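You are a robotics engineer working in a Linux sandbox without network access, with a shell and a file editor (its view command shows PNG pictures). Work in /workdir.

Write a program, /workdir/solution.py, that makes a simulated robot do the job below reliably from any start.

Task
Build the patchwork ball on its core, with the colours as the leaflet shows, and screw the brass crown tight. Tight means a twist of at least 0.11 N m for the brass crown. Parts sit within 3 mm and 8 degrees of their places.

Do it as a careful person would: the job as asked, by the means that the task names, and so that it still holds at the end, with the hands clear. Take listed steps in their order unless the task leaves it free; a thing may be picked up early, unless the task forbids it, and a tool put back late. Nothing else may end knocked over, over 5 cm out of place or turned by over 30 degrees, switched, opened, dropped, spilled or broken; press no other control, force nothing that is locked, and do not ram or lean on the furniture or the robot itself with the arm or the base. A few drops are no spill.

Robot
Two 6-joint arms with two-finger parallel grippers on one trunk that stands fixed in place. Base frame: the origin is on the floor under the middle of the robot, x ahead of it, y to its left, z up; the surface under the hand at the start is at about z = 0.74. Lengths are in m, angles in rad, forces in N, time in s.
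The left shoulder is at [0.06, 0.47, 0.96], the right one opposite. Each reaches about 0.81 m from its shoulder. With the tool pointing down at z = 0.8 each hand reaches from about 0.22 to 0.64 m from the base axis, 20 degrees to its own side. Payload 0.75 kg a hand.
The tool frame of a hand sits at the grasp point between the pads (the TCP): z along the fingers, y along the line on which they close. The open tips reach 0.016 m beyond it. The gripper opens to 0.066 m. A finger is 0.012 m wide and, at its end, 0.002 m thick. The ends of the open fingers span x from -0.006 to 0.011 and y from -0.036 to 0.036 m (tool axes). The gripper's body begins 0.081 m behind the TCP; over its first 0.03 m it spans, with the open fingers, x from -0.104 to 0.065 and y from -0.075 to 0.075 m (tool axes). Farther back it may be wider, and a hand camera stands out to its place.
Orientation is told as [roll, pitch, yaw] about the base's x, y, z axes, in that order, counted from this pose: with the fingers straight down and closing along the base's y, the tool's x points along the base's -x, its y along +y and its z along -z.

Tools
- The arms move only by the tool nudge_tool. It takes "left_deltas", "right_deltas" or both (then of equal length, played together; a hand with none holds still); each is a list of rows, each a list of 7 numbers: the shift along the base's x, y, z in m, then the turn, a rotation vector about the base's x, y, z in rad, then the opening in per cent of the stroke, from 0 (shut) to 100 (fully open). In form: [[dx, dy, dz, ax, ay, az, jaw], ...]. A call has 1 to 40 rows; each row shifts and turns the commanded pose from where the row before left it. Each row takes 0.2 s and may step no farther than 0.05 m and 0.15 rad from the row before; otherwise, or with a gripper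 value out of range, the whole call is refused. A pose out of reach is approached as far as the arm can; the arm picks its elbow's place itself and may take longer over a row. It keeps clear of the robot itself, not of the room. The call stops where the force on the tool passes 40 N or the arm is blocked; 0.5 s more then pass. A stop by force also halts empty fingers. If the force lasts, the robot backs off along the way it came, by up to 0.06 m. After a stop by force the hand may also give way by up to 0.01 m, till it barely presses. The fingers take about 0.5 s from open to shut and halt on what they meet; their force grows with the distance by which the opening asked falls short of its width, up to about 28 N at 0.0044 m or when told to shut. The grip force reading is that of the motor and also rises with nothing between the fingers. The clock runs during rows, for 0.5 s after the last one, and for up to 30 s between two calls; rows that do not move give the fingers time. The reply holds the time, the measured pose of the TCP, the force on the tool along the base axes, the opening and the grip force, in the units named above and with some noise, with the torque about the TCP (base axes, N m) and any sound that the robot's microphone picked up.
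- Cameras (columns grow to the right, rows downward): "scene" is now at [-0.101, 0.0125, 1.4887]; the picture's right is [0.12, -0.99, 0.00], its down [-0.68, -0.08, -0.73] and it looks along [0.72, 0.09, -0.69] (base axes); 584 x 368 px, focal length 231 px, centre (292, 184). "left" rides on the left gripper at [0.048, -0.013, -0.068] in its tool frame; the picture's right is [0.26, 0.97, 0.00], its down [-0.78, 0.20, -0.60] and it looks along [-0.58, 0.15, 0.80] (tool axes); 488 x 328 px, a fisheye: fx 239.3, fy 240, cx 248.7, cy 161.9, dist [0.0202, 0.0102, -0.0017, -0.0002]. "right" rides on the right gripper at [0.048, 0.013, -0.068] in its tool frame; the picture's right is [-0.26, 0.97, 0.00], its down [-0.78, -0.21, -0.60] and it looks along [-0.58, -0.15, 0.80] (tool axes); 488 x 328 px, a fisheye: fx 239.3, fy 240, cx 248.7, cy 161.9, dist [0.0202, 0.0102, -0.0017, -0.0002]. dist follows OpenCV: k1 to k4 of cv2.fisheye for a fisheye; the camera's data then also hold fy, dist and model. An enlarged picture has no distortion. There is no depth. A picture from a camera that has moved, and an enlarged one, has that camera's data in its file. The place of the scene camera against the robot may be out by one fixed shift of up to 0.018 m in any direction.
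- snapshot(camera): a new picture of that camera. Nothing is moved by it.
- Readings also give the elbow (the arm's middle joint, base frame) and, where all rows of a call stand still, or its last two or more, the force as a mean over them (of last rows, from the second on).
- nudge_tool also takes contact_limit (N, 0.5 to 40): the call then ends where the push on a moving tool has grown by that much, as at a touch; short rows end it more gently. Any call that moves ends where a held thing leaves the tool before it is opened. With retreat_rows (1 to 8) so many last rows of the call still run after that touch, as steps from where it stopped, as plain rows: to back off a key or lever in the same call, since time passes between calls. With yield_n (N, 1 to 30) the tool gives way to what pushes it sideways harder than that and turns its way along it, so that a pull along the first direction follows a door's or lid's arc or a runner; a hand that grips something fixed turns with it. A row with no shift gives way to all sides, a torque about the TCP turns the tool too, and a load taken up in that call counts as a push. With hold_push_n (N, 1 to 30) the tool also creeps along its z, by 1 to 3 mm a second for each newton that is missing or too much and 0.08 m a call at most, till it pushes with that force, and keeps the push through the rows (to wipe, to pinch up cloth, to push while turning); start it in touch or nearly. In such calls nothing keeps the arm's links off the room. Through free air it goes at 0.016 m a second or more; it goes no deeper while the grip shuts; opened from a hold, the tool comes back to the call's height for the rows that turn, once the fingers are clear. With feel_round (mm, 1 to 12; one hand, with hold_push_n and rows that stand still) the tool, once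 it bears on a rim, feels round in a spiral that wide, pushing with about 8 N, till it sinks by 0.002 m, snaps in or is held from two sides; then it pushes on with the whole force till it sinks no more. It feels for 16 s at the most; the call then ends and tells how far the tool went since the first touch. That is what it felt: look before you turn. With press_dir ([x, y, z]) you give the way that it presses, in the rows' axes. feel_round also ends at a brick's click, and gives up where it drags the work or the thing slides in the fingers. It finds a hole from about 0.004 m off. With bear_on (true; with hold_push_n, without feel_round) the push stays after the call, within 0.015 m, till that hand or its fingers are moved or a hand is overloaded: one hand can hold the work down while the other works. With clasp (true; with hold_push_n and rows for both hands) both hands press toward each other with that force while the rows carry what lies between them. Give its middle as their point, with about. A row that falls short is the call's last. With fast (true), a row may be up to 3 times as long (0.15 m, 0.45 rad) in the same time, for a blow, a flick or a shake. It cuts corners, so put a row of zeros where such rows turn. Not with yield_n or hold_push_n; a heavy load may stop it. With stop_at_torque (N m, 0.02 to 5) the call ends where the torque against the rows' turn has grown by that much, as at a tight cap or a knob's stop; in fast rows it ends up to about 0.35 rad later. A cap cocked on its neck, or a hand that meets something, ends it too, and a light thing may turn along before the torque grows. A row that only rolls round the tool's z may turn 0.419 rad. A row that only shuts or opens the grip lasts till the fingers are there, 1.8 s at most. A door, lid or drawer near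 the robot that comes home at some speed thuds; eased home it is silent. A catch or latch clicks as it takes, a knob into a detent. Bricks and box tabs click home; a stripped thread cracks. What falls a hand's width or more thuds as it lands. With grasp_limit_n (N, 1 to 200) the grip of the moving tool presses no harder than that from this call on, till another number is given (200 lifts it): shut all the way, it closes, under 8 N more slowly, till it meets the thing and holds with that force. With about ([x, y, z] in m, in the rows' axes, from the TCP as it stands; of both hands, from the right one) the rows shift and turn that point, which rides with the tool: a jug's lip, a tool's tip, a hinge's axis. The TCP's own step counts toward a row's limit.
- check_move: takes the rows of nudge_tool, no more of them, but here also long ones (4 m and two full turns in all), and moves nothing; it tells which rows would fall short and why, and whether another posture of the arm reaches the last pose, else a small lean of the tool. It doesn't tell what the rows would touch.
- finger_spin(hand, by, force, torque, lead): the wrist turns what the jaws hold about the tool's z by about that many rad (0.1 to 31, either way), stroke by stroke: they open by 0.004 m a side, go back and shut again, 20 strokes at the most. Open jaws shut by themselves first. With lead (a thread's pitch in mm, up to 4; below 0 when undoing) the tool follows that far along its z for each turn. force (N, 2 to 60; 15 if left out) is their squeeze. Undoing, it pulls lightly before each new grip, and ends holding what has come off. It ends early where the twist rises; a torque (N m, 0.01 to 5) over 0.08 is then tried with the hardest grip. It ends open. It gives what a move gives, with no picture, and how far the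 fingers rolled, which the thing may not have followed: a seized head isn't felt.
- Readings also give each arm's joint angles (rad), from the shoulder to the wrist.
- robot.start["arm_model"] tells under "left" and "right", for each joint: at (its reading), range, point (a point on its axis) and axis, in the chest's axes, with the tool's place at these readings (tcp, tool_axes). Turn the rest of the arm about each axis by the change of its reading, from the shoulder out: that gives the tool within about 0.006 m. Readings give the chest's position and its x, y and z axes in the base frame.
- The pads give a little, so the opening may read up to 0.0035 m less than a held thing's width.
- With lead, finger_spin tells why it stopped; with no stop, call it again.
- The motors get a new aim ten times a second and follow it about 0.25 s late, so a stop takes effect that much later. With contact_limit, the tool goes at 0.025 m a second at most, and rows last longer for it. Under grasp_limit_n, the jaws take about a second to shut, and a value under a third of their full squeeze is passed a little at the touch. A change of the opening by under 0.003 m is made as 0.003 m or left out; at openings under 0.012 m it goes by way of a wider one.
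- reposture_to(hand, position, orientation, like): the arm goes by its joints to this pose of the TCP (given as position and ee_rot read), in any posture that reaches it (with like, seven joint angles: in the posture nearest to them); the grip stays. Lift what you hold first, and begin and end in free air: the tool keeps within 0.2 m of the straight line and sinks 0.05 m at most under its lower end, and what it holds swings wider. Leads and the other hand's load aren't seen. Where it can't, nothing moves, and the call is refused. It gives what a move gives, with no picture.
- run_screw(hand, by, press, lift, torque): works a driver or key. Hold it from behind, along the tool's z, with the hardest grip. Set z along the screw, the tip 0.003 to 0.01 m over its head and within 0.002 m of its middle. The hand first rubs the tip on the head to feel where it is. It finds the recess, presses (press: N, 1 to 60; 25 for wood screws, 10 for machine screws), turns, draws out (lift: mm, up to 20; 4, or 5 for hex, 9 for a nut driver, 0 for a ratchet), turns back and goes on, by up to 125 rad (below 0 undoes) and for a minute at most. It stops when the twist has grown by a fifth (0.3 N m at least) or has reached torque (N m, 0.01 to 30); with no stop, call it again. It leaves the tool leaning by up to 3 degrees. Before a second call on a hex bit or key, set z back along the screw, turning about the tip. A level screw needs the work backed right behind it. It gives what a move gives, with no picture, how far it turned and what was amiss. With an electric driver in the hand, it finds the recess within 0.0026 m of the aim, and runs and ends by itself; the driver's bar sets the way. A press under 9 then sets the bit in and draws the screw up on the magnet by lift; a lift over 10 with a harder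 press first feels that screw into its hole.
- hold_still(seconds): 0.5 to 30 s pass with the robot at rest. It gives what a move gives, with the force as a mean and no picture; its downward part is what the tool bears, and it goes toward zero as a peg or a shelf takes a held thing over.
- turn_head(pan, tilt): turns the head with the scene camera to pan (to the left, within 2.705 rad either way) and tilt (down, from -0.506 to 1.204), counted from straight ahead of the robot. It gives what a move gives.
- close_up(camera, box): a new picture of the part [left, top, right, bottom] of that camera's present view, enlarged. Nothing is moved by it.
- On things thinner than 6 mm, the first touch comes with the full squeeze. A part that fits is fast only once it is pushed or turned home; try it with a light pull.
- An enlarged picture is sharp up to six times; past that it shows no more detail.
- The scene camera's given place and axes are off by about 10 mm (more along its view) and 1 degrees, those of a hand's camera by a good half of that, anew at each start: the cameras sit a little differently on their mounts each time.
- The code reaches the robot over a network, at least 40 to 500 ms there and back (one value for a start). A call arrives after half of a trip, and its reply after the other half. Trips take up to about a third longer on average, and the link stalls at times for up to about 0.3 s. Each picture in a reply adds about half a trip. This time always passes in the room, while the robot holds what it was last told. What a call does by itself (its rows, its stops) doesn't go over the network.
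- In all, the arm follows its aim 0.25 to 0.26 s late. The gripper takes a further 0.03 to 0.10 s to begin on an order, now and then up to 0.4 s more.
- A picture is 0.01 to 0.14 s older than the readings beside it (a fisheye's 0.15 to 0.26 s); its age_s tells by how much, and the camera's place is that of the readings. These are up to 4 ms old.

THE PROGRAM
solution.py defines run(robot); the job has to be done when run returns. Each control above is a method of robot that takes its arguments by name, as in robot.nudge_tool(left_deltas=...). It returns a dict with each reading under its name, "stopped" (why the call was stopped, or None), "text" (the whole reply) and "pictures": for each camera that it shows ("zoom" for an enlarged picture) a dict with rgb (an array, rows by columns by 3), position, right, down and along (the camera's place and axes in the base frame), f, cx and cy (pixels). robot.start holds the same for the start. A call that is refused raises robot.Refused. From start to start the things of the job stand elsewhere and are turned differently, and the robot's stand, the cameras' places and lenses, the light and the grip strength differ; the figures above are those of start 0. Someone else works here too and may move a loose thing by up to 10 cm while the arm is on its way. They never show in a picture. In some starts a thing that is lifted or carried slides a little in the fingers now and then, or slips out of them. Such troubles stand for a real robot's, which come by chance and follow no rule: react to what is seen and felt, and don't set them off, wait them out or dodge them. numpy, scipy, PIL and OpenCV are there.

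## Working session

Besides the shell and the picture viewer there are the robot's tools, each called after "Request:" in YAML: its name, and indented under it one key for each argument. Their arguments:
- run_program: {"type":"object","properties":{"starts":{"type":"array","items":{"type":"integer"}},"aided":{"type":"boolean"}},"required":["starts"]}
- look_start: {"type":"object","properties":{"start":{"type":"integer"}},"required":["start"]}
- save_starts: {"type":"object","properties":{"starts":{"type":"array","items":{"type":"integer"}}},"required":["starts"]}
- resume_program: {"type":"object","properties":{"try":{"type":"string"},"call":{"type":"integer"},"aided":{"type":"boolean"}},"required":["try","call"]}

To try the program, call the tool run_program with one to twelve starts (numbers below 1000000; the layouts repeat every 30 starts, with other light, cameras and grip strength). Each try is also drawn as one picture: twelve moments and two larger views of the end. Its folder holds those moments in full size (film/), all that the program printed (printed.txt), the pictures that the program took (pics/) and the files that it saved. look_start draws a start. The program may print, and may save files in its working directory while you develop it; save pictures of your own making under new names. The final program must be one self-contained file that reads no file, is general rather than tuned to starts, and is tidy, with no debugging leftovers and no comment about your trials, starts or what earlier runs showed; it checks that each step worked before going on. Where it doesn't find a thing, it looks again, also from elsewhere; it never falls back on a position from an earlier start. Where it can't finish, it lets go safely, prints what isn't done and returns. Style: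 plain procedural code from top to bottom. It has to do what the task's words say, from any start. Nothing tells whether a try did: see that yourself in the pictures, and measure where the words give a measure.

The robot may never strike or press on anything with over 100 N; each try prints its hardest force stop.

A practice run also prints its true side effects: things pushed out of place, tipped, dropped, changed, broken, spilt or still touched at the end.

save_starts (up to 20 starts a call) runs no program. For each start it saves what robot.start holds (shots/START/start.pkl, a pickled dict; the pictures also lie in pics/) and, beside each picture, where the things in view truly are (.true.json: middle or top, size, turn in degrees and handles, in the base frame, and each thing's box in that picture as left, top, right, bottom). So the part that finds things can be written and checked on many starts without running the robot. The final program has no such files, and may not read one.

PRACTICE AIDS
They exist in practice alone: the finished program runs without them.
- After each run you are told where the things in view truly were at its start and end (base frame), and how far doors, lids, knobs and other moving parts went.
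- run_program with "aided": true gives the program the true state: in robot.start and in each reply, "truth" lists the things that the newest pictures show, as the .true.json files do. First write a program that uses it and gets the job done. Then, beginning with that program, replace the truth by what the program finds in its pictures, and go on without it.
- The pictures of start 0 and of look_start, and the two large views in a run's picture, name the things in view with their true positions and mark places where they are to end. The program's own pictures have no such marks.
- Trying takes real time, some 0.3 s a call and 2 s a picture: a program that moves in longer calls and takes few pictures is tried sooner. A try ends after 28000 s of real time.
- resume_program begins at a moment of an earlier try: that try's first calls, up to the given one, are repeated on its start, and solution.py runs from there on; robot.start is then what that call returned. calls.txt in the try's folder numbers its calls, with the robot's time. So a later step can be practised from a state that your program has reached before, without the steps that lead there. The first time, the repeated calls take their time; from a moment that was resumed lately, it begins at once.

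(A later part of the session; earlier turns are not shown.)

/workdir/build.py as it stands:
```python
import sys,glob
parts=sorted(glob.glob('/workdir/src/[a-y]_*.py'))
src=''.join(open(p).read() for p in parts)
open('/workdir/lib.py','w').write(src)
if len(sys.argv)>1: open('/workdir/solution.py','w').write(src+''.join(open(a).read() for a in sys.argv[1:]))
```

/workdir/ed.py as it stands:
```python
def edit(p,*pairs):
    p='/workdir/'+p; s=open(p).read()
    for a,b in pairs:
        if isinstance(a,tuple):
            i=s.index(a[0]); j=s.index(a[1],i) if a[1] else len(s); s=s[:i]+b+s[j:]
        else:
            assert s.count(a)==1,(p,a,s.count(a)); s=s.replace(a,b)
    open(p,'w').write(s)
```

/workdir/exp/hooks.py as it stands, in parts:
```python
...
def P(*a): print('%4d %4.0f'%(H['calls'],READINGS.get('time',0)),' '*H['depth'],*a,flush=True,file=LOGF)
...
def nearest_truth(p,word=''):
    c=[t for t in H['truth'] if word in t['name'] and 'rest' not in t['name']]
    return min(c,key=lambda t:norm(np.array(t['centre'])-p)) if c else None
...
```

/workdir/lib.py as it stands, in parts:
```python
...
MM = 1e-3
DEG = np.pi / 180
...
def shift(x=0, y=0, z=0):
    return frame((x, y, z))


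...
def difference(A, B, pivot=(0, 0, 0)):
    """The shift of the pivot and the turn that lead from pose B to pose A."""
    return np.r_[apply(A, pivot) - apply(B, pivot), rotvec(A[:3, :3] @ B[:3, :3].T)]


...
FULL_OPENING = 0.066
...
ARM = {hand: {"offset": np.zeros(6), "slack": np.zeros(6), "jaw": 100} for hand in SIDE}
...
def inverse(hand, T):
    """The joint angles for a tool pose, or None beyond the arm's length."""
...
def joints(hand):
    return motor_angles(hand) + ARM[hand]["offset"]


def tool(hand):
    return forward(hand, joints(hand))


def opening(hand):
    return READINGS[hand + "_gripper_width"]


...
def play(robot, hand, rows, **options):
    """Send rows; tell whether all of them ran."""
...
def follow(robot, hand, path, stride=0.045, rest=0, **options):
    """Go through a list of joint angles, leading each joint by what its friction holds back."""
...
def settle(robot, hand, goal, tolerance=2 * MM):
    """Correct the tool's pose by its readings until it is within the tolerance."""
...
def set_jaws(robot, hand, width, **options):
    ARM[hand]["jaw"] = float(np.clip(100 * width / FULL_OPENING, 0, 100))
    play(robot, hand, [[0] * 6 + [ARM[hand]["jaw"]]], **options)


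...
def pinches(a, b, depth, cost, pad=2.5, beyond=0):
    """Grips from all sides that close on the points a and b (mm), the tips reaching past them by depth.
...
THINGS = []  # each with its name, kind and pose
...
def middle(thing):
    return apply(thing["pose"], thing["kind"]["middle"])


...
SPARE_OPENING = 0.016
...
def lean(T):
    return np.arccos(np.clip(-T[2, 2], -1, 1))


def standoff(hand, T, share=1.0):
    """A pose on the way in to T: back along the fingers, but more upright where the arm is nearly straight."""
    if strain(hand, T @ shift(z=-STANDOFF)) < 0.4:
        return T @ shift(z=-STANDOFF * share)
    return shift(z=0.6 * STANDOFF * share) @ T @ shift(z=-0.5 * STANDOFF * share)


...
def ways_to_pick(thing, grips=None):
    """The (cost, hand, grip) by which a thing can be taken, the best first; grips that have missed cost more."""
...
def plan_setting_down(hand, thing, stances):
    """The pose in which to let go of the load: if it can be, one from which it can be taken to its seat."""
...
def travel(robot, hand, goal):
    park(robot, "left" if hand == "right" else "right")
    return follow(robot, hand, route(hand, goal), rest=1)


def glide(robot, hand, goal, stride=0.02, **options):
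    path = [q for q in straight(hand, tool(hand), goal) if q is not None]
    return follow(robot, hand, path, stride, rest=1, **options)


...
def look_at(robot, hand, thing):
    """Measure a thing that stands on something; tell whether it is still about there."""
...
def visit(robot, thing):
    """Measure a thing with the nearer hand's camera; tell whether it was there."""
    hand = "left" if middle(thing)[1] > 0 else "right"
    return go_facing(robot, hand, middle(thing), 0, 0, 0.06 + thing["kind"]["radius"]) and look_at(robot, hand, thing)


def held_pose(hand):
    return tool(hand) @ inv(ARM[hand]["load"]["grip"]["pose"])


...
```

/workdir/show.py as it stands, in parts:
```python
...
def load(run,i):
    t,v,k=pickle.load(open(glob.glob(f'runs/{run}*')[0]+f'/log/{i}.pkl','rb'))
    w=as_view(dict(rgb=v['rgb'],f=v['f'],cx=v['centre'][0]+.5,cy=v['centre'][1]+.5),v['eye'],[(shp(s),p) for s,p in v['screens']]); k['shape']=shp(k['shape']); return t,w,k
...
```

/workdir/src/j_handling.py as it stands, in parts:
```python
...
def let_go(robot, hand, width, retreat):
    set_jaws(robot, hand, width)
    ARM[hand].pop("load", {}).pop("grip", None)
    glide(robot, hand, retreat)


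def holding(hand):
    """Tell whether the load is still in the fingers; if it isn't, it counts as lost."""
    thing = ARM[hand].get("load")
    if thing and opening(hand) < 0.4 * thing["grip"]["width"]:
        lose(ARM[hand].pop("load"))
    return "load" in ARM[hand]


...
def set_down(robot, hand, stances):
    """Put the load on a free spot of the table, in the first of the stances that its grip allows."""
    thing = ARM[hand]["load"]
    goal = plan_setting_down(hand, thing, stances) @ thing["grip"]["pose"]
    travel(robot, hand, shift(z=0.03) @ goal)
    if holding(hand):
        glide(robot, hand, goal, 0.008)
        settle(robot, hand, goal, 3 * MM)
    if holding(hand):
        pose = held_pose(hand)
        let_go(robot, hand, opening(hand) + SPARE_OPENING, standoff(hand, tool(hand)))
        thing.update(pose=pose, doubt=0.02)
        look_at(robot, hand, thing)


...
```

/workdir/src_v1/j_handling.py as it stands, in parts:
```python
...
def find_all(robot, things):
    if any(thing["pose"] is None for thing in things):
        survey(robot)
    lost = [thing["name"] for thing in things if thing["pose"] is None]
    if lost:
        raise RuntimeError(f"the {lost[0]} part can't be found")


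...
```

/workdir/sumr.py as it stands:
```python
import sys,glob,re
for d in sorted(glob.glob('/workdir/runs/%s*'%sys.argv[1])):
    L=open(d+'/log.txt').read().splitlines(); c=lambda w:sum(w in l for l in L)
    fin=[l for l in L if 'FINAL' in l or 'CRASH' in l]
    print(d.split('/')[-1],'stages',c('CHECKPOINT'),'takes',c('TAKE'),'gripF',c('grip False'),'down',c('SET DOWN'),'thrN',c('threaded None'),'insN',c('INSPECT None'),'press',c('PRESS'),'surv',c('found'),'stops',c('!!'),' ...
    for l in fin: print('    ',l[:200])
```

Request:
run_program:
  starts: [1,38,40,57]
  aided: true

```text
start 1: the program ran to its end; ended at 1437 s after 626 calls; force stops 0; side effects: none; picture: runs/047_start1/film.png
truly, at the start (base frame, m): ball core stand middle [0.724, 0.316, 0.81], turned 128.0 degrees; red ball segment middle [0.435, 0.249, 0.773], turned -154.0 degrees; blue ball segment middle [0.551, 0.217, 0.773], turned -154.0 degrees; cream ball segment middle [0.4, 0.321, 0.773], turned -154.0 degrees; red ball segment middle [0.481, 0.36, 0.773], turned -154.0 degrees; blue ball segment middle [0.516, 0.289, 0.773], turned -154.0 degrees; cream ball segment middle [0.471, 0.177, 0.773], turned -154.0 degrees; blue ball segment middle [0.558, -0.366, 0.761], turned -59.0 degrees; cream ball segment middle [0.703, -0.324, 0.761], turned -155.0 degrees; red ball segment middle [0.336, -0.275, 0.761], turned -69.0 degrees; blue ball segment middle [0.551, -0.083, 0.761], turned 131.0 degrees; cream ball segment middle [0.439, -0.268, 0.761], turned 27.0 degrees; red ball segment middle [0.382, -0.114, 0.761], turned 78.0 degrees; gold braid ring middle [0.57, -0.215, 0.768], turned -91.0 degrees; brass crown middle [0.386, 0.001, 0.756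], turned 131.0 degrees; segment peg board middle [0.488, 0.275, 0.757], turned -64.0 degrees
truly, at the end (base frame, m): ball core stand middle [0.287, -0.011, 0.81], turned 115.0 degrees; red ball segment middle [0.254, -0.008, 0.797], turned 175.0 degrees; blue ball segment middle [0.306, 0.016, 0.797], turned 55.0 degrees; cream ball segment middle [0.3, -0.042, 0.797], turned -66.0 degrees; red ball segment middle [0.32, -0.015, 0.797], turned -8.0 degrees; blue ball segment middle [0.268, -0.038, 0.797], turned -125.0 degrees; cream ball segment middle [0.273, 0.019, 0.797], turned 116.0 degrees; blue ball segment middle [0.32, -0.014, 0.849], turned -6.0 degrees; cream ball segment middle [0.268, -0.038, 0.849], turned -127.0 degrees; red ball segment middle [0.3, -0.041, 0.849], turned -65.0 degrees; blue ball segment middle [0.254, -0.008, 0.849], turned 175.0 degrees; cream ball segment middle [0.306, 0.015, 0.849], turned 54.0 degrees; red ball segment middle [0.273, 0.018, 0.849], turned 115.0 degrees; gold braid ring middle [0.288, -0.011, 0.823], turned 177.0 degrees; brass crown middle [0.287, -0.011, 0.886], turned 89.0 degrees
The ball is built and its crown is tight.

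start 38: the program ran to its end; ended at 1106 s after 567 calls; force stops 2, the hardest at 40 N; side effects: none; picture: runs/047_start38/film.png
truly, at the start (base frame, m): ball core stand middle [0.532, 0.125, 0.81], turned 63.0 degrees; red ball segment middle [0.377, 0.338, 0.773], turned -146.0 degrees; blue ball segment middle [0.496, 0.321, 0.773], turned -146.0 degrees; cream ball segment middle [0.332, 0.404, 0.773], turned -146.0 degrees; red ball segment middle [0.407, 0.454, 0.773], turned -146.0 degrees; blue ball segment middle [0.451, 0.388, 0.773], turned -146.0 degrees; cream ball segment middle [0.421, 0.271, 0.773], turned -146.0 degrees; blue ball segment middle [0.373, -0.29, 0.761], turned -27.0 degrees; cream ball segment middle [0.45, -0.047, 0.761], turned 90.0 degrees; red ball segment middle [0.328, -0.044, 0.761], turned 113.0 degrees; blue ball segment middle [0.66, 0.046, 0.761], turned -2.0 degrees; cream ball segment middle [0.71, -0.131, 0.761], turned 55.0 degrees; red ball segment middle [0.368, 0.08, 0.761], turned -106.0 degrees; gold braid ring middle [0.591, -0.076, 0.768], turned -86.0 degrees; brass crown middle [0.686, 0.136, 0.756], turned -114.0 degrees; segment peg board middle [0.426, 0.37, 0.757], turned -56.0 degrees
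truly, at the end (base frame, m): ball core stand middle [0.3, -0.011, 0.81], turned 61.0 degrees; red ball segment middle [0.333, -0.012, 0.797], turned -2.0 degrees; blue ball segment middle [0.284, -0.04, 0.797], turned -120.0 degrees; cream ball segment middle [0.316, -0.04, 0.797], turned -61.0 degrees; red ball segment middle [0.267, -0.011, 0.797], turned -179.0 degrees; blue ball segment middle [0.316, 0.018, 0.797], turned 62.0 degrees; cream ball segment middle [0.283, 0.018, 0.797], turned 120.0 degrees; blue ball segment middle [0.333, -0.011, 0.849], turned 1.0 degrees; cream ball segment middle [0.316, 0.018, 0.849], turned 61.0 degrees; red ball segment middle [0.443, 0.613, 0.761], turned 179.0 degrees; blue ball segment middle [0.267, -0.011, 0.849], turned -179.0 degrees; cream ball segment middle [0.628, -0.159, 0.756], turned -35.0 degrees; red ball segment middle [0.327, 0.192, 0.761], turned -180.0 degrees; gold braid ring middle [0.301, -0.011, 0.823], turned -57.0 degrees; brass crown middle [0.686, 0.136, 0.756], turned -114.0 degrees; segment peg board middle [0.419, 0.374, 0.757], turned -56.0 degrees
Stopped: the cream part can't be found. Not yet fitted: crown, red, cream, red.

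start 40: the program ran to its end; ended at 776 s after 375 calls; force stops 0; side effects: none; picture: runs/047_start40/film.png
truly, at the start (base frame, m): ball core stand middle [0.408, 0.047, 0.81], turned 4.0 degrees; red ball segment middle [0.457, 0.287, 0.773], turned -179.0 degrees; blue ball segment middle [0.549, 0.209, 0.773], turned -179.0 degrees; cream ball segment middle [0.456, 0.367, 0.773], turned -179.0 degrees; red ball segment middle [0.546, 0.369, 0.773], turned -179.0 degrees; blue ball segment middle [0.547, 0.289, 0.773], turned -179.0 degrees; cream ball segment middle [0.459, 0.207, 0.773], turned -179.0 degrees; blue ball segment middle [0.708, -0.146, 0.761], turned 18.0 degrees; cream ball segment middle [0.524, -0.361, 0.761], turned -33.0 degrees; red ball segment middle [0.341, -0.255, 0.761], turned 86.0 degrees; blue ball segment middle [0.286, -0.073, 0.761], turned 93.0 degrees; cream ball segment middle [0.664, -0.263, 0.761], turned -174.0 degrees; red ball segment middle [0.352, -0.147, 0.761], turned -71.0 degrees; gold braid ring middle [0.595, -0.151, 0.768], turned -95.0 degrees; brass crown middle [0.599, -0.004, 0.756], turned 56.0 degrees; segment peg board middle [0.516, 0.288, 0.757], turned -89.0 degrees
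truly, at the end (base frame, m): ball core stand middle [0.289, 0.003, 0.81], turned 3.0 degrees; red ball segment middle [0.274, -0.026, 0.797], turned -116.0 degrees; blue ball segment middle [0.307, -0.025, 0.797], turned -57.0 degrees; red ball segment middle [0.304, 0.032, 0.797], turned 63.0 degrees; blue ball segment middle [0.271, 0.03, 0.797], turned 123.0 degrees; cream ball segment middle [0.322, 0.004, 0.797], turned 3.0 degrees; blue ball segment middle [0.708, -0.146, 0.761], turned 18.0 degrees; cream ball segment middle [0.524, -0.361, 0.761], turned -33.0 degrees; red ball segment middle [0.341, -0.255, 0.761], turned 86.0 degrees; blue ball segment middle [0.274, -0.026, 0.849], turned -116.0 degrees; cream ball segment middle [0.445, -0.442, 0.761], turned -151.0 degrees; red ball segment middle [0.352, -0.147, 0.761], turned -71.0 degrees; gold braid ring middle [0.29, 0.002, 0.823], turned 177.0 degrees; brass crown middle [0.599, -0.004, 0.756], turned 56.0 degrees
Stopped: the blue part can't be found. Not yet fitted: crown, red, cream, red, blue, cream.

start 57: the program ran to its end; ended at 1040 s after 462 calls; force stops 0; side effects: none; picture: runs/047_start57/film.png
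truly, at the start (base frame, m): ball core stand middle [0.647, 0.152, 0.81], turned 172.0 degrees; red ball segment middle [0.395, 0.245, 0.773], turned -179.0 degrees; blue ball segment middle [0.486, 0.166, 0.773], turned -179.0 degrees; cream ball segment middle [0.394, 0.325, 0.773], turned -179.0 degrees; red ball segment middle [0.484, 0.326, 0.773], turned -179.0 degrees; blue ball segment middle [0.485, 0.246, 0.773], turned -179.0 degrees; cream ball segment middle [0.396, 0.165, 0.773], turned -179.0 degrees; blue ball segment middle [0.693, -0.201, 0.761], turned 34.0 degrees; cream ball segment middle [0.653, 0.041, 0.761], turned -79.0 degrees; red ball segment middle [0.556, -0.006, 0.761], turned -123.0 degrees; blue ball segment middle [0.425, -0.085, 0.761], turned -61.0 degrees; cream ball segment middle [0.498, 0.076, 0.761], turned 2.0 degrees; red ball segment middle [0.501, -0.272, 0.761], turned 74.0 degrees; gold braid ring middle [0.568, -0.153, 0.768], turned -70.0 degrees; brass crown middle [0.631, 0.361, 0.756], turned -125.0 degrees; segment peg board middle [0.454, 0.246, 0.757], turned -89.0 degrees
truly, at the end (base frame, m): ball core stand middle [0.294, -0.007, 0.81], turned -169.0 degrees; red ball segment middle [0.261, -0.014, 0.797], turned -167.0 degrees; blue ball segment middle [0.283, -0.038, 0.797], turned -108.0 degrees; cream ball segment middle [0.315, -0.032, 0.797], turned -49.0 degrees; red ball segment middle [0.326, 0.0, 0.797], turned 12.0 degrees; blue ball segment middle [0.304, 0.025, 0.797], turned 72.0 degrees; cream ball segment middle [0.272, 0.018, 0.797], turned 131.0 degrees; blue ball segment middle [0.261, -0.013, 0.849], turned -169.0 degrees; cream ball segment middle [0.486, -0.031, 0.756],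 turned 138.0 degrees; red ball segment middle [0.338, -0.178, 0.761], turned 180.0 degrees; blue ball segment middle [0.325, -0.001, 0.849], turned 11.0 degrees; cream ball segment middle [0.283, -0.037, 0.849], turned -109.0 degrees; red ball segment middle [0.501, -0.272, 0.761], turned 74.0 degrees; gold braid ring middle [0.293, -0.008, 0.823], turned 137.0 degrees; brass crown middle [0.631, 0.361, 0.756], turned -125.0 degrees; yellow fabric tile middle [0.42, -0.816, 0.752], turned -3.0 degrees
Stopped: the cream part can't be found. Not yet fitted: crown, red, cream, red.
```

```bash
cd /workdir && python3 sumr.py 047 && awk '/===== fit_part cream/{n++} n>=4' runs/047_start38/log.txt | cut -c1-190 | head -60
```

```text
047_start1 stages 14 takes 23 gripF 0 down 2 thrN 1 insN 0 press 0 surv 1 stops 1 moved 8 The ball is built and its crown is tight.
      626 1437  FINAL c+1 r+0 b+0 c-1 r-3 b+0 r+0 b+0 c-2 r+0 b-1 c-1 ([0.0, 0.0, 130.0], 89.0, 0, 'core', [0.287, -0.011], 115.0) cpu 67
047_start38 stages 11 takes 19 gripF 1 down 6 thrN 0 insN 0 press 1 surv 14 stops 3 moved 2 Stopped: the cream part can't be found. Not yet fitted: crown, red, cream, red.
      567 1105  FINAL r(off)z21 r(off)z21 c(off)z16 b+1 c-1 r+0 b-1 c-2 r-3 c+0 b+0 b+0 ([386.0, 147.0, -0.0], -114.0, 0, 'core', [0.3, -0.011], 61.0) cpu 91
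047_start40 stages 9 takes 12 gripF 0 down 3 thrN 1 insN 0 press 0 surv 13 stops 0 moved 1 Stopped: the blue part can't be found. Not yet fitted: crown, red, cream, red, blue, cream.
      375  775  FINAL b(off)z21 c(off)z21 c(off)z21 r(off)z21 r(off)z21 c+0 r+0 b+0 c+2 r+1 b+0 b+1 ([310.0, -7.0, -0.0], 56.0, 0, 'core', [0.289, 0.003], 3.0) cpu 64
047_start57 stages 11 takes 17 gripF 1 down 3 thrN 0 insN 0 press 0 surv 14 stops 1 moved 5 Stopped: the cream part can't be found. Not yet fitted: crown, red, cream, red.
      462 1037  FINAL r(off)z21 r(off)z21 c(off)z16 r+2 b+1 c+0 r+1 b+1 c+0 b+0 c+0 b+0 ([337.0, 368.0, -0.0], -125.0, 0, 'core', [0.294, -0.007], -169.0) cpu 86
 487  969  ===== fit_part cream
 487  969  MAKE WAY
 487  969   TAKE cream right at [ 707.1 -127.6  758.7] lean 50 cost 0.6 q [ 0.5  1.2  0.8 -0.   0.3  0. ]
 489  975    #112 look_at n3 0.65 [-2.5 -4.2  0.6] [-0.6  0.1 -3. ] err [-5.5 -0.9  2.3] lean 49
 494  983    settle [-3.8  2.  -3.1] 3 [-0.2 -0.3  0.6] 0.3
 496  986   grip True w 44.1/43.3
 498  988   #113 look_in_hand n1 0.68 [-0.3 -0.9 -0.2] [ 0.3 -1.1 -0.3] err [-6.3 -0.2  2.1] lean 49
 498  988   SET DOWN
 499  988    !! nudge_tool [('stopped', 'stopped in row 12 (right hand): the held thing left the tool; the commanded pose is now the measured one'), ('heard', 'thud')]
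 504 1011    settle [  0.4   1.2 -19.8] 3 [ 0.  -0.  -0.1] 0.2
 512 1018  found [('cream', [622, -160])]
 512 1018  MAKE WAY
 514 1026   #114 look_at n3 0.68 [-2.  -1.7  2.7] [ 0.2  0.6 -1.7] err [-5.3  0.5  3.8] lean 15
 514 1026  MAKE WAY
 522 1032  found [('cream', [622, -160])]
 522 1032  MAKE WAY
 524 1041   #115 look_at n3 0.66 [-2.  -1.1  2.6] [ 0.2  0.6 -1.6] err [-5.1  0.5  3.7] lean 15
 524 1041  MAKE WAY
 532 1047  found [('cream', [622, -160])]
 532 1047  MAKE WAY
 534 1055   #116 look_at n3 0.68 [-2.3 -0.5  2.4] [ 0.3  0.5 -1.6] err [-5.4  0.9  3.7] lean 15
 534 1055  MAKE WAY
 542 1061  found [('cream', 'MISSING')]
 544 1069  found [('cream', 'MISSING')]
 546 1074  found [('cream', 'MISSING')]
 548 1078  found [('cream', 'MISSING')]
 550 1083  found [('cream', 'MISSING')]
 553 1089  found [('cream', 'MISSING')]
 555 1094  found [('cream', 'MISSING')]
 557 1098  found [('cream', 'MISSING')]
 559 1102  found [('cream', 'MISSING')]
 567 1105  found [('cream', 'MISSING')]
 567 1105  WITHDRAW None
 567 1105  FINAL r(off)z21 r(off)z21 c(off)z16 b+1 c-1 r+0 b-1 c-2 r-3 c+0 b+0 b+0 ([386.0, 147.0, -0.0], -114.0, 0, 'core', [0.3, -0.011], 61.0) cpu 91
 567 1105  END
```

```bash
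cd /workdir && cat src/g_finding.py
```

```text
# ---------------------------------------------------------------- finding things

THINGS = []  # each with its name, kind and pose
SCENE = {"marks": [], "refuted": [], "core's way": []}
STANDING = [0.02, 0.02, 0.002, 0.025, 0.025, 0.3]  # how far a fit may stray for a thing that stands on something
LEANING = [0.02, 0.02, 0.008, 0.3, 0.3, 0.3]
CELL = 0.004
MAP = np.array([0.16, -0.76]) + CELL * np.dstack(np.mgrid[:180, :380])  # the x and y of each cell of the table's map


def core():
    return THINGS[0]


def middle(thing):
    return apply(thing["pose"], thing["kind"]["middle"])


def underside(thing):
    """How high over the table a thing's lowest point is."""
    return apply(thing["pose"], corners_of(thing["kind"]["bulk"]))[:, 2].min() - TABLE


def ramp(values, low, high):
    return np.clip((values - low) / (high - low), 0, 1).astype(np.float32)


def from_above(view, image, height):
    """A picture redrawn as a map of the level at that height; rows run along x, columns along y."""
    seen = apply(inv(view["eye"]), np.dstack([MAP, np.full(MAP.shape[:2], height)]))
    at = np.where(seen[..., 2:] > 0.01, pixels(view, seen), -9).astype(np.float32)
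    return cv2.remap(cv2.GaussianBlur(image, (0, 0), 1.5), at, None, cv2.INTER_LINEAR)


def colours(view):
    """How much each pixel looks like the bare table and like each thing, judged against the table's wood."""
    red, green, blue = cv2.split(cv2.GaussianBlur(np.log(view["rgb"].astype(np.float32) + 6), (0, 0), 1))
    warm, yellow = red - green, green - blue
    woody = (abs(warm - 0.26) < 0.14) & (abs(yellow - 0.38) < 0.2)
    warm, yellow, light = (channel - np.median(channel[woody]) for channel in (warm, yellow, green))
    greenish = 0.5 * yellow - warm
    return {"wood": ramp(abs(greenish), 0.1, 0.06) * ramp(abs(yellow), 0.3, 0.22),
            "red": ramp(warm, 0.2, 0.5) * ramp(greenish, -0.15, -0.3),
            "blue": ramp(yellow, -0.45, -0.65),
            "cream": ramp(greenish, 0.04, 0.09) * ramp(yellow, 0.3, 0.15) * ramp(yellow, -0.42, -0.32)
            * ramp(light, -0.6, -0.3),
            "ring": ramp(greenish, 0.06, 0.12) * ramp(yellow, 0.08, 0.18) * ramp(yellow, 0.7, 0.5),
            "crown": ramp(greenish, 0.05, 0.15) * ramp(yellow, 0.3, 0.5),
            "core": ramp(light, -0.25, -0.5) * ramp(yellow, -0.05, -0.15) * ramp(yellow, -0.65, -0.5)
            * ramp(warm, 0.1, 0)}


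def filled_in(mask, size):
    return cv2.morphologyEx(mask, cv2.MORPH_CLOSE, cv2.getStructuringElement(cv2.MORPH_ELLIPSE, (size, size)))


def cut_out(view, mask, centre, radius, size=192):
    """The part of a view and of its mask around a point, brought to a fixed size."""
    seen = apply(inv(view["eye"]), centre)
    zoom = size / 2 / (view["f"] * radius / seen[2])
    offset = size / 2 - zoom * pixels(view, seen)
    rgb, mask = (cv2.warpAffine(image, np.c_[zoom * np.eye(2), offset], (size, size), borderMode=cv2.BORDER_REPLICATE)
                 for image in (view["rgb"], mask))
    cx, cy = zoom * view["centre"] + offset + 0.5
    return as_view({"rgb": rgb, "f": zoom * view["f"], "cx": cx, "cy": cy}, view["eye"]), mask


def best_fit(view, kind, poses, reach, spread, mask, keep=4):
    """The best of the poses, each slid by up to reach and then fitted, as (score, pose)."""
    starts = search(view, kind["shape"], poses, reach, kind["middle"], mask, keep, min(4, len(view["rgb"]) // 64))
    fits = [fit(view, kind["shape"], start, start, spread, kind["middle"], mask) for start in starts]
    return max(fits, key=score_of, default=(0.0, poses[0]))


def any_way_up(view, kind, place, mask):
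    """For each way in which a thing can rest, its best fit near a place, as (score, pose)."""
    fits = []
    for rest in kind["rests"]:
        poses = [shift(*place[:2]) @ about_z(angle * DEG) @ rest for angle in range(0, kind["period"], 10)]
        fits.append(best_fit(view, kind, poses, 0.025, STANDING, mask, 5))
    return fits


def candidates(view, tints, name, count, open_ground):
    """Try a thing's shape on the blobs of its colour; gives (score, name, pose) for each of them."""
    kind = KINDS[KIND_OF[name]]
    height = TABLE + 0.01 if name == "core" else apply(kind["rests"][0], kind["middle"])[2]
    chart, size = from_above(view, tints[name], height), kind["radius"] / CELL
    blobs = (cv2.GaussianBlur(chart, (0, 0), 0.5 * size) - cv2.GaussianBlur(chart, (0, 0), 1.3 * size)) * open_ground
    peaks = np.argwhere((blobs == cv2.dilate(blobs, np.ones((11, 11)))) & (blobs > 0.04))
    found = []
    for cell in peaks[np.argsort(-blobs[tuple(peaks.T)])][:count]:
        part, mask = cut_out(view, tints[name], np.r_[MAP[tuple(cell)], height + 0.04 * (name == "core")], kind["radius"] + 0.035)
        score, pose = max(any_way_up(part, kind, MAP[tuple(cell)], None if name == "core" else filled_in(mask, 9)),
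                          key=score_of)
        if name != "core" and score > 0.25:
            score, pose = fit(part, kind["shape"], pose, pose, STANDING, kind["middle"],
                              colour_mask(part, kind["shape"], pose, kind["middle"], 0.003), (3, 2, 1, 1))
        inside = silhouette(part, kind["shape"], pose)
        around = cv2.dilate(inside, np.ones((31, 31))) - inside
        contrast = (mask * inside).sum() / (inside.sum() + 1) - (mask * around).sum() / (around.sum() + 1)
        score *= 0.85 ** sum(norm(place - apply(pose, kind["middle"])) < 0.025 for place in SCENE["refuted"])
        found.append((score * (0.6 + 0.4 * ramp(contrast, 0.1, 0.35)) * (contrast > 0.05), name, pose))
    return found


def find_missing(view, ground):
    """Give a pose to those things without one that show in the view."""
    unexplained, found = np.ones(view["rgb"].shape[:2], np.uint8), []
    for thing in THINGS:
        if thing["pose"] is not None and thing["name"] == "core":
            unexplained &= 1 - cv2.dilate(silhouette(view, thing["kind"]["shape"], thing["pose"]), np.ones((5, 5)))
        elif thing["pose"] is not None:
            ground = ground * (norm(MAP - middle(thing)[:2], axis=2) > 0.025)
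    tints = {name: tint * unexplained for name, tint in colours(view).items()}
    for name in KIND_OF:
        count = sum(thing["name"] == name for thing in missing())
        if count:
            found += candidates(view, tints, name, 2 * count + 3, ground)
    for score, name, pose in sorted(found, key=score_of, reverse=True):
        thing = next((thing for thing in missing() if thing["name"] == name), None)
        if thing and score > 0.44:
            centre = apply(pose, thing["kind"]["middle"])
            if all(other["pose"] is None or norm((middle(other) - centre)[:2]) > 0.03 for other in THINGS):
                thing.update(pose=pose, doubt=0.025)
                if view["eye"] is SCENE["eye"]:
                    thing["ray"] = apply(inv(view["eye"]), centre)


def missing():
    return [thing for thing in THINGS if thing["pose"] is None and "grip" not in thing]


def table_top(view, tints):
    """The map cells that lie on the table, with the strip that the robot's own plate hides."""
    wood = cv2.morphologyEx((from_above(view, tints["wood"], TABLE) > 0.5).astype(np.uint8), cv2.MORPH_OPEN, np.ones((7, 7)))
    outlines, _ = cv2.findContours(wood, cv2.RETR_EXTERNAL, cv2.CHAIN_APPROX_SIMPLE)
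    seen = max(outlines, key=cv2.contourArea)
    return cv2.fillConvexPoly(np.zeros_like(wood), cv2.convexHull(np.vstack([seen, seen - np.int32([0, 16])])), 1)
```

```bash
cd /workdir && awk '/===== fit_part/{n++} n>=8' runs/047_start40/log.txt | grep -v MISSING | cut -c1-190 | head -40; echo; grep -n "=====" runs/047_start40/log.txt | tr '\n' ' '; echo;  awk '/===== fit_part/{n++} n>=11' runs/047_start57/log.txt | grep -v MISSING | cut -c1-190 | head -40
```

```text
 285  625  ===== fit_part blue
 285  625  TAKE blue right at [ 443.9 -440.4  758.5] lean 0 cost 0.3 q [ 0.1  0.5  2.   0.   0.7 -2.5]
 287  632   #69 look_at n3 0.59 [ 1.9 -0.8  0.7] [-0.1 -0.1 -0.1] err [2.8 3.8 2.2] lean 1
 289  635   settle [-0.6 -0.6 -0.5] 0 [-0.6 -0.6 -0.5] 0.3
 291  637  grip True w 44.7/45.7
 293  640  #70 look_in_hand n1 0.58 [-0.1 -1.1  0. ] [-0.5 -0.3 -0.8] err [3.4 3.5 1.5] lean 0
 293  640  THREAD
 295  644   #71 check_core n1 0.64 [-0.4 -0.2 -0.1] [-0.2 -0.1 -0.5] err [ 1.7  2.5 -0.1] lean 1
 297  645   #72 look_in_hand n1 0.57 [ 0.4  0.5 -1. ] [0.7 0.1 0.5] err [2.3 1.9 2.5] lean 1
 301  657   stirred 3.2,-1.1|11(2) -0.1,-0.6|7(3) 0.8,-0.8|4(2) 0.8,-0.9|0(2)
 302  657   #73 look_in_hand n1 0.58 [0. 0. 0.] [ 0.4 -0.  -0.4] err [2.4 1.4 2.6] lean 0
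 303  660   stirred 0.7,-0.7|5(2) 0.1,-0.4|1(2)
 303  660  threaded (180, 29)
 306  663  #74 INSPECT [ 2.1  0.   4.4  1.3 -0.9  0.5] | TRUE blue  r 33 az -0 z 109 yaw 1 tilt 0
 306  663  CHECKPOINT 9
 306  663  ===== fit_part blue
 306  663  MAKE WAY
 308  672   #75 look_at n3 0.56 [-1.7  0.3  0.8] [1.1 0.1 3.2] err [ 2.9  5.7 -0.5] lean 35
 308  672  MAKE WAY
 308  672   TAKE cream right at [ 669.1 -256.5  754.5] lean 22 cost 0.3 q [0.3 1.1 0.9 0.2 0.9 2.6]
 310  680    #76 look_at n3 0.62 [-1.6 -1.2  4.4] [-2.4  1.5 -3.1] err [3.6 5.3 1.9] lean 21
 313  684    settle [ 1.   1.3 -2.2] 1 [-0.5  0.6 -1.3] 0.3
 315  687   grip True w 44.4/45.7
 317  689   #77 look_in_hand n1 0.51 [ 1.7  0.3 -1.1] [-1.2  0.5 -0.7] err [3.8 5.1 2.5] lean 19
 317  689   #78 look_in_hand n44 0.52 [ 1.6 -1.4 -3.4] [-19.2   0.6  -0.6] err [3.8 5.1 2.4] lean 19
 317  689   SET DOWN
 319  698    settle [-0.1 -0.7 -2. ] 0 [-0.1 -0.7 -2. ] 0.5
 322  701    #79 look_at n3 0.63 [0.3 0.8 0.4] [-0.4 -0.2  0.1] err [3.5 3.5 3.4] lean 20
 322  701  MAKE WAY
 330  707  found [('blue', [714, -139])]
 330  707  MAKE WAY
 332  716   #80 look_at n3 0.56 [-3.1 -0.3  1.4] [-0.7  0.6 -0.3] err [ 3.   5.9 -0.1] lean 35
 332  716  MAKE WAY
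 340  724  found [('blue', [713, -139])]
 340  724  MAKE WAY
 342  734   #81 look_at n3 0.56 [-2.7 -0.4  1.7] [-0.6  0.5 -0. ] err [3.  5.8 0.1] lean 35
 342  734  MAKE WAY
 375  775  WITHDRAW None
 375  775  FINAL b(off)z21 c(off)z21 c(off)z21 r(off)z21 r(off)z21 c+0 r+0 b+0 c+2 r+1 b+0 b+1 ([310.0, -7.0, -0.0], 56.0, 0, 'core', [0.289, 0.003], 3.0) cpu 64
 375  775  END

1:   0    0  ===== prepare  42:  80  179  ===== fit_part red 57: 108  243  ===== fit_part red 83: 147  325  ===== fit_part blue 98: 175  389  ===== fit_part blue 113: 203  449  ===== fit_part cream 128: 228  502  ===== fit_part cream 143: 255  562  ===== fit_part ring 160: 285  625  ===== fit_part blue 175: 306  663  ===== fit_part blue 
 399  922  ===== fit_part cream
 407  929  found [('cream', [478, -33])]
 407  929  MAKE WAY
 409  940   #94 look_at n3 0.68 [-0.6 -2.1  1.1] [0.1 0.7 1.2] err [-5.  -2.2  1.2] lean 15
 409  940  MAKE WAY
 417  948  found [('cream', [478, -34])]
 417  948  MAKE WAY
 419  959   #95 look_at n3 0.69 [ 0.5 -1.3  0.9] [0.3 0.5 1. ] err [-3.8 -1.6  1.1] lean 15
 419  959  MAKE WAY
 427  967  found [('cream', [479, -34])]
 427  967  MAKE WAY
 429  979   #96 look_at n3 0.69 [ 0.6 -0.7  1.1] [0.2 0.4 0.9] err [-3.6 -1.2  1.3] lean 15
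 429  979  MAKE WAY
 462 1037  WITHDRAW None
 462 1037  FINAL r(off)z21 r(off)z21 c(off)z16 r+2 b+1 c+0 r+1 b+1 c+0 b+0 c+0 b+0 ([337.0, 368.0, -0.0], -125.0, 0, 'core', [0.294, -0.007], -169.0) cpu 86
 462 1037  END
```

```bash
cd /workdir && grep -n "~~\|!!" runs/047_start57/log.txt runs/047_start38/log.txt runs/047_start1/log.txt | cut -c1-230; python3 - <<'E'
import pickle,numpy as np
np.set_printoptions(precision=2,suppress=True)
for r,i in (('047_start38',114),('047_start57',94)):
    tag,v,d=pickle.load(open('/workdir/runs/%s/log/%d.pkl'%(r,i),'rb')); print(r,d['T'][2,:3],d['T'][:3,3])
E
awk '/===== fit_part/{n++} n==10' runs/047_start57/log.txt | grep -v MISSING | cut -c1-190 | head -40
```

```text
runs/047_start57/log.txt:33:  64  144   !! nudge_tool [('stopped', 'stopped in row 16 (left hand): the held thing left the tool; the commanded pose is now the measured one'), ('heard', 'thud')]
runs/047_start57/log.txt:47:  97  211   ~~ moved ball core stand [0.646, 0.152, 0.81] [0.567, 0.045, 0.81] 170.0 0 hand 0.13
runs/047_start57/log.txt:48:  97  211   ~~ moved cream ball segment [0.533, 0.022, 0.756] [0.505, -0.007, 0.756] 132.0 90 hand 0.22
runs/047_start57/log.txt:56: 109  234   ~~ moved ball core stand [0.565, 0.047, 0.81] [0.421, 0.039, 0.81] -167.0 0 hand 0.14
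runs/047_start57/log.txt:57: 109  234   ~~ moved cream ball segment [0.504, -0.008, 0.756] [0.486, -0.031, 0.756] 138.0 90 hand 0.12
runs/047_start57/log.txt:70: 125  272   ~~ moved ball core stand [0.42, 0.038, 0.81] [0.293, -0.006, 0.81] -169.0 0 hand 0.13
runs/047_start38/log.txt:24:  55  112   !! nudge_tool [('stopped', 'stopped in row 3 (left hand): the force on the tool passed its limit at 40 N (the readings are from after the stop); the commanded pose is now the measured one')]
runs/047_start38/log.txt:34:  77  147   !! nudge_tool [('stopped', 'stopped in row 1 (right hand): the force on the tool passed its limit at 40 N (the readings are from after the stop); the commanded pose is now the measured one')
runs/047_start38/log.txt:49: 107  199   ~~ moved ball core stand [0.53, 0.126, 0.81] [0.402, 0.058, 0.81] 65.0 0 hand 0.14
runs/047_start38/log.txt:57: 121  228   ~~ moved ball core stand [0.398, 0.056, 0.81] [0.304, -0.011, 0.81] 62.0 0 hand 0.11
runs/047_start38/log.txt:274: 499  988    !! nudge_tool [('stopped', 'stopped in row 12 (right hand): the held thing left the tool; the commanded pose is now the measured one'), ('heard', 'thud')]
runs/047_start1/log.txt:31:  66  143   ~~ moved ball core stand [0.722, 0.317, 0.81] [0.63, 0.43, 0.81] 126.0 0 hand 0.14
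runs/047_start1/log.txt:39:  78  170   ~~ moved ball core stand [0.629, 0.431, 0.81] [0.501, 0.527, 0.81] 126.0 0 hand 0.16
runs/047_start1/log.txt:47:  90  198   ~~ moved ball core stand [0.499, 0.527, 0.81] [0.352, 0.48, 0.81] 127.0 0 hand 0.15
runs/047_start1/log.txt:55: 102  219   ~~ moved ball core stand [0.349, 0.48, 0.811] [0.268, 0.342, 0.81] 126.0 0 hand 0.15
runs/047_start1/log.txt:63: 114  240   ~~ moved ball core stand [0.266, 0.342, 0.813] [0.288, 0.179, 0.81] 126.0 0 hand 0.16
runs/047_start1/log.txt:71: 127  266   ~~ moved ball core stand [0.287, 0.179, 0.811] [0.288, 0.018, 0.81] 126.0 0 hand 0.16
runs/047_start1/log.txt:321: 535 1181  ~~ moved ball core stand [0.285, -0.002, 0.81] [0.285, -0.008, 0.81] 119.0 0 hand 0.10
runs/047_start1/log.txt:347: 593 1357  ~~ moved ball core stand [0.284, -0.008, 0.81] [0.287, -0.011, 0.81] 116.0 0 hand 0.10
runs/047_start1/log.txt:352: 605 1396  !! nudge_tool [('stopped', 'stopped in row 13 (right hand): the torque grew by the amount asked; the commanded pose is now the measured one')]
047_start38 [ 0.49 -0.87  0.01] [ 0.59 -0.16  0.74]
047_start57 [0.5  0.87 0.  ] [ 0.49 -0.07  0.74]
 373  861  ===== fit_part cream
 373  861  TAKE cream left at [460.1 465.7 758.1] lean 0 cost 0.5 q [ 0.   0.5  1.9 -0.   0.7  2.6]
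 376  873   #88 look_at n3 0.62 [-1.5  1.8  0.3] [-0.1  0.2  0.1] err [0.7 2.5 1.5] lean 0
 378  876   settle [ 0.2  0.9 -1. ] 0 [ 0.2  0.9 -1. ] 0.5
 380  879  grip True w 44.2/44.7
 382  882  #89 look_in_hand n1 0.66 [-0.5  0.2  0.9] [-0.2 -0.2  0.1] err [0.2 2.1 0.8] lean 0
 382  882  THREAD
 384  889   #90 check_core n1 0.68 [-0.7  2.4  0.2] [-0.1  0.1  0.1] err [-3.7  1.8  0.2] lean 1
 386  891   #91 look_in_hand n1 0.66 [ 0.3 -0.2 -0.2] [ 0.1  0.1 -0.2] err [-4.3  1.9  2.4] lean 1
 394  917   stirred 2.4,1.6|13(-0) 0.6,1.4|10(-1) -1.0,1.0|7(-2) 0.1,-0.5|7(1) -0.5,1.1|5(-3) -0.9,1.4|2(-3) -0.3,-0.1|2(-1) 0.1,-0.7|0(1)
 395  917   #92 look_in_hand n1 0.61 [-0.2  0.   0.1] [-0.5  3.8 -0.9] err [-4.3  1.5  1.8] lean 1
 396  919   stirred -1.2,0.6|1(-1)
 396  919  threaded (-120, 23)
 399  922  #93 INSPECT [ 0.6  0.7  1.7 -0.7 -0.5  0. ] | TRUE cream r 32 az -1 z 109 yaw 0 tilt 0
 399  922  CHECKPOINT 11
```

```bash
cd /workdir && sed -n 22,36p runs/047_start57/log.txt | cut -c1-170; echo; sed -n 18,36p runs/047_start38/log.txt | cut -c1-170
```

```text
  48  110  #13 look_in_hand n1 0.72 [-1.6 -2.3  0.5] [ 0.7 -1.2  1.1] err [-3.6 -1.6  0.4] lean 33
  48  110  SET DOWN
  50  117   settle [ 2.1  1.3 -0.1] 0 [ 2.1  1.3 -0.1] 0.5
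  53  121   #14 look_at n3 0.72 [-0.1  0.1 -0.5] [0.9 0.3 0.4] err [-4.1 -3.2  0.5] lean 34
  53  121  TAKE cream left at [649.7  38.4 757.7] lean 54 cost 2.1 q [-0.7  1.2  0.8  1.   0.4 -1.2]
  56  133   #15 look_at n3 0.64 [1.  1.4 1.6] [-0.1 -0.4  0.1] err [-2.3 -1.1  2.3] lean 53
  59  138   settle [ 1.1  2.1 -1.4] 1 [-0.2  0.2  0.9] 0.3
  61  141  grip True w 43.2/42.2
  63  144  #16 look_in_hand n1 0.14 [  9.9  -0.2 -15.2] [ 0.6 -0.7 -1.1] err [-20.3   2.4   2.4] lean 54
  63  144  #17 look_in_hand n44 0.63 [0.3 1.5 1.3] [-25.5  -6.   -3.1] err [-2.4 -1.1  0.9] lean 54
  63  144  SET DOWN
  64  144   !! nudge_tool [('stopped', 'stopped in row 16 (left hand): the held thing left the tool; the commanded pose is now the measured one'), ('heard', 'thud')]
  64  149  TAKE cream left at [496.6  76.4 757.4] lean 5 cost 0.3 q [-0.7  1.   0.9  0.   1.1 -0.2]
  66  152   #18 look_at n3 0.64 [-1.  -0.5  1.8] [ 0.4 -0.5  1.3] err [-2.6 -0.1  2.3] lean 6
  74  167   settle [-0.5  0.9 -1.9] 6 [ 0.2 -0.1 -0.8] 0.1

  37   79  TAKE red left at [327.  -45.8 755.5] lean 1 cost 0.3 q [-1.1  1.1  0.8  0.   1.3 -2.6]
  39   84   #12 look_at n3 0.63 [-1.4  0.5  2.9] [-1.   1.1 -2. ] err [-2.4 -1.4  1.4] lean 2
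  44   92   settle [-1.7 -4.1  2.9] 3 [ 0.   1.3 -0.4] 0.3
  46   94  grip True w 44.9/45.7
  48   96  #13 look_in_hand n1 0.64 [ 1.5 -0.3 -2.5] [-0.2 -0.1  0.1] err [-2.9 -1.3  2. ] lean 0
  48   96  SET DOWN
  55  112   !! nudge_tool [('stopped', 'stopped in row 3 (left hand): the force on the tool passed its limit at 40 N (the readings are from after the stop); the commanded
  56  114   settle [ 1.   0.5 -6.2] 6 [-2.7 -0.5 -4.4] 0.7
  59  118   #14 look_at n3 0.60 [-0.1 -0.7 -2.3] [ 0.3  1.  -1.7] err [-4.3 -1.2  3.2] lean 2
  59  118  TAKE cream right at [447.1 -46.6 757.7] lean 0 cost 0.3 q [ 0.8  1.   0.9  0.   1.2 -0.2]
  62  127   #15 look_at n3 0.63 [-1.3 -0.3  1.8] [-0.4  0.  -0.8] err [-4.2  0.   2.4] lean 0
  64  131   settle [-0.4 -0.1 -1.3] 0 [-0.4 -0.1 -1.3] 0.2
  66  133  grip True w 44.5/45.7
  68  135  #16 look_in_hand n1 0.61 [0.1 0.  0. ] [-0.  -0.1  0.3] err [-4.2 -0.2  2.3] lean 1
  68  135  SET DOWN
  76  147   settle [-0.3  0.9 -3.3] 6 [-2.   0.2 -1.9] 0.7
  77  147   !! nudge_tool [('stopped', 'stopped in row 1 (right hand): the force on the tool passed its limit at 40 N (the readings are from after the stop); the commande
  79  150   #17 look_at n3 0.68 [0.2 0.6 0.5] [-0.2  0.2 -0.4] err [-4.6  0.4  3.5] lean 2
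  79  150  TAKE red left at [365.8  78.9 755.6] lean 1 cost 0.3 q [-0.9  0.8  1.4  0.   0.9 -1.7]
```

```bash
cd /workdir && export OMP_NUM_THREADS=1 && python3 - <<'E'
from ed import edit
edit('src/j_handling.py',
 ("""    goal = plan_setting_down(hand, thing, stances) @ thing["grip"]["pose"]
    travel(robot, hand, shift(z=0.03) @ goal)
    if holding(hand):
        glide(robot, hand, goal, 0.008)
        settle(robot, hand, goal, 3 * MM)
    if holding(hand):
        pose = held_pose(hand)
""","""    goal = plan_setting_down(hand, thing, stances) @ thing["grip"]["pose"]
    travel(robot, hand, shift(z=0.03) @ goal)
    if holding(hand):
        glide(robot, hand, shift(z=0.004) @ goal, 0.008)
    if holding(hand):
        pose = shift(z=-0.003) @ held_pose(hand)
"""))
E
cat > exp/x44.py <<'E'
RESUME='/workdir/runs/039_start3/state9.pkl'
def chord(tag,z):
    r=np.sqrt(56.73**2-(z+6.1)**2); half=30*DEG-np.arcsin(1.3/r)
    Q=lambda a:np.array([r*np.cos(a)-1.25,r*np.sin(a),z])
    if tag=='cc': return pinches(Q(half),Q(-half),4.5,0,beyond=9)
    if tag=='wedge': return [dict(g,width=g['width']+.0035) for g in pinches((24,13.1,z),(24,-13.1,z),0,0)]
    out=[]
    for side in(-1,1):
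        c,n=Q(-side*half),np.array([-.5,side*.866,0]); out+=pinches(c-(.67+c@n)*n,c,4.5,0,beyond=9)
    return out
def experiment(robot):
    h='right'; t=min((t for t in THINGS if t['name']=='cream'),key=lambda t:middle(t)[1])
    visit(robot,t)
    for tag,z,F in [('sc',12,10),('sc',12,200),('sc',21,10),('sc',21,200),('cc',16,10),('cc',16,200),('cc',26,10),('sc',30,10),('wedge',20,10),('cc',30,10),('wedge',30,10),('sc',26,200),('cc',26,200),('wedge',20,200)]:
        if t['pose'] is None: find_all(robot,[t],1); visit(robot,t)
        if t['pose'][2,2]<.9: P('toppled'); break
        gs=[g for g in chord(tag,z) if abs(lean(t['pose']@g['pose'])-50*DEG)<3*DEG and g['pose'][0,2]>0]
        w=next(ways_to_pick(t,gs),None)
        if not w: P('no way',tag,z); continue
        _,h,g=w; planned=t['pose']@g['pose']
        ARM[h]['jaw']=100*min(1,(g['width']+SPARE_OPENING)/FULL_OPENING); travel(robot,h,standoff(h,planned)); H['quiet']=1
        look_at(robot,h,t); goal=t['pose']@g['pose']
        glide(robot,h,standoff(h,goal,.66)); glide(robot,h,shift(z=.0005)@goal,.012); real_settle(robot,h,goal)
        c0=np.array(nearest_truth(middle(t),'cream ball')['centre'])
        tr=lambda:(lambda n:'%s t%s'%((np.array(n['centre'])-c0)*1e3,n['tilt']))(nearest_truth(middle(t),'cream ball'))
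        set_jaws(robot,h,0,grasp_limit_n=F); play(robot,h,[[0]*7]*3); w1=opening(h); s1=tr(); T0=tool(h)
        if w1>.01:
            glide(robot,h,shift(z=.012)@T0,.01); s2=tr(); w2=opening(h)
            for k in range(2): follow(robot,h,[inverse(h,shift(-.05,0,.012)@T0),inverse(h,shift(0,0,.012)@T0)],rest=1)
            play(robot,h,[[0]*7]*15); s3=tr(); w3=opening(h)
            glide(robot,h,shift(z=.003)@T0,.008)
        else: s2=s3='';w2=w3=0
        P('TEST',tag,z,F,'w %.1f: %.1f %.1f %.1f'%(g['width']*1e3,w1*1e3,w2*1e3,w3*1e3),s1,s2,s3)
        let_go(robot,h,FULL_OPENING,standoff(h,tool(h))); t['doubt']=.02; look_at(robot,h,t)
def real_settle(robot, hand, goal, tolerance=2 * MM):
    for _ in range(6):
        miss, q, aim = difference(goal, tool(hand)), joints(hand), inverse(hand, goal)
        if aim is None or (norm(miss[:2]) < tolerance and abs(miss[2]) < 0.75 * tolerance):
            return
        follow(robot, hand, [q + 0.7 * (aim - q)], stride=0.003, rest=1)
E
python3 build.py exp/hooks.py exp/x44.py
```

```text
(no output)
```

Request:
resume_program:
  try: "039_start3"
  call: 304
  aided: true

```text
start 3: the program ran to its end; ended at 1219 s after 207 calls; force stops 0; side effects: none; picture: runs/048_start3/film.png
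truly, at the start (base frame, m): ball core stand middle [0.564, -0.073, 0.81], turned -90.0 degrees; red ball segment middle [0.422, 0.231, 0.773], turned -163.0 degrees; blue ball segment middle [0.531, 0.18, 0.773], turned -163.0 degrees; cream ball segment middle [0.399, 0.308, 0.773], turned -163.0 degrees; red ball segment middle [0.485, 0.334, 0.773], turned -163.0 degrees; blue ball segment middle [0.508, 0.257, 0.773], turned -163.0 degrees; cream ball segment middle [0.445, 0.154, 0.773], turned -163.0 degrees; blue ball segment middle [0.442, 0.043, 0.761], turned -178.0 degrees; cream ball segment middle [0.533, -0.502, 0.761], turned -68.0 degrees; red ball segment middle [0.566, 0.043, 0.761], turned 23.0 degrees; blue ball segment middle [0.674, -0.055, 0.761], turned 5.0 degrees; cream ball segment middle [0.329, -0.055, 0.761], turned 46.0 degrees; red ball segment middle [0.534, -0.19, 0.761], turned 48.0 degrees; gold braid ring middle [0.756, -0.245, 0.768], turned -101.0 degrees; brass crown middle [0.66, 0.068, 0.756], turned -21.0 degrees; segment peg board middle [0.478, 0.248, 0.757], turned -73.0 degrees
truly, at the end (base frame, m): ball core stand middle [0.312, -0.001, 0.81], turned -89.0 degrees; red ball segment middle [0.284, -0.018, 0.797], turned -148.0 degrees; cream ball segment middle [0.342, -0.017, 0.797], turned -29.0 degrees; red ball segment middle [0.341, 0.016, 0.797], turned 31.0 degrees; blue ball segment middle [0.313, -0.034, 0.797], turned -89.0 degrees; blue ball segment middle [0.34, 0.016, 0.849], turned 32.0 degrees; cream ball segment middle [0.521, -0.585, 0.761], turned -81.0 degrees; red ball segment middle [0.566, 0.043, 0.761], turned 23.0 degrees; blue ball segment middle [0.674, -0.055, 0.761], turned 5.0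 degrees; cream ball segment middle [0.41, -0.266, 0.761], turned -179.0 degrees; red ball segment middle [0.534, -0.19, 0.761], turned 48.0 degrees; gold braid ring middle [0.312, -0.001, 0.823], turned 23.0 degrees; brass crown middle [0.66, 0.068, 0.756], turned -21.0 degrees; ring rest middle [0.756, -0.246, 0.752], turned -101.0 degrees
```

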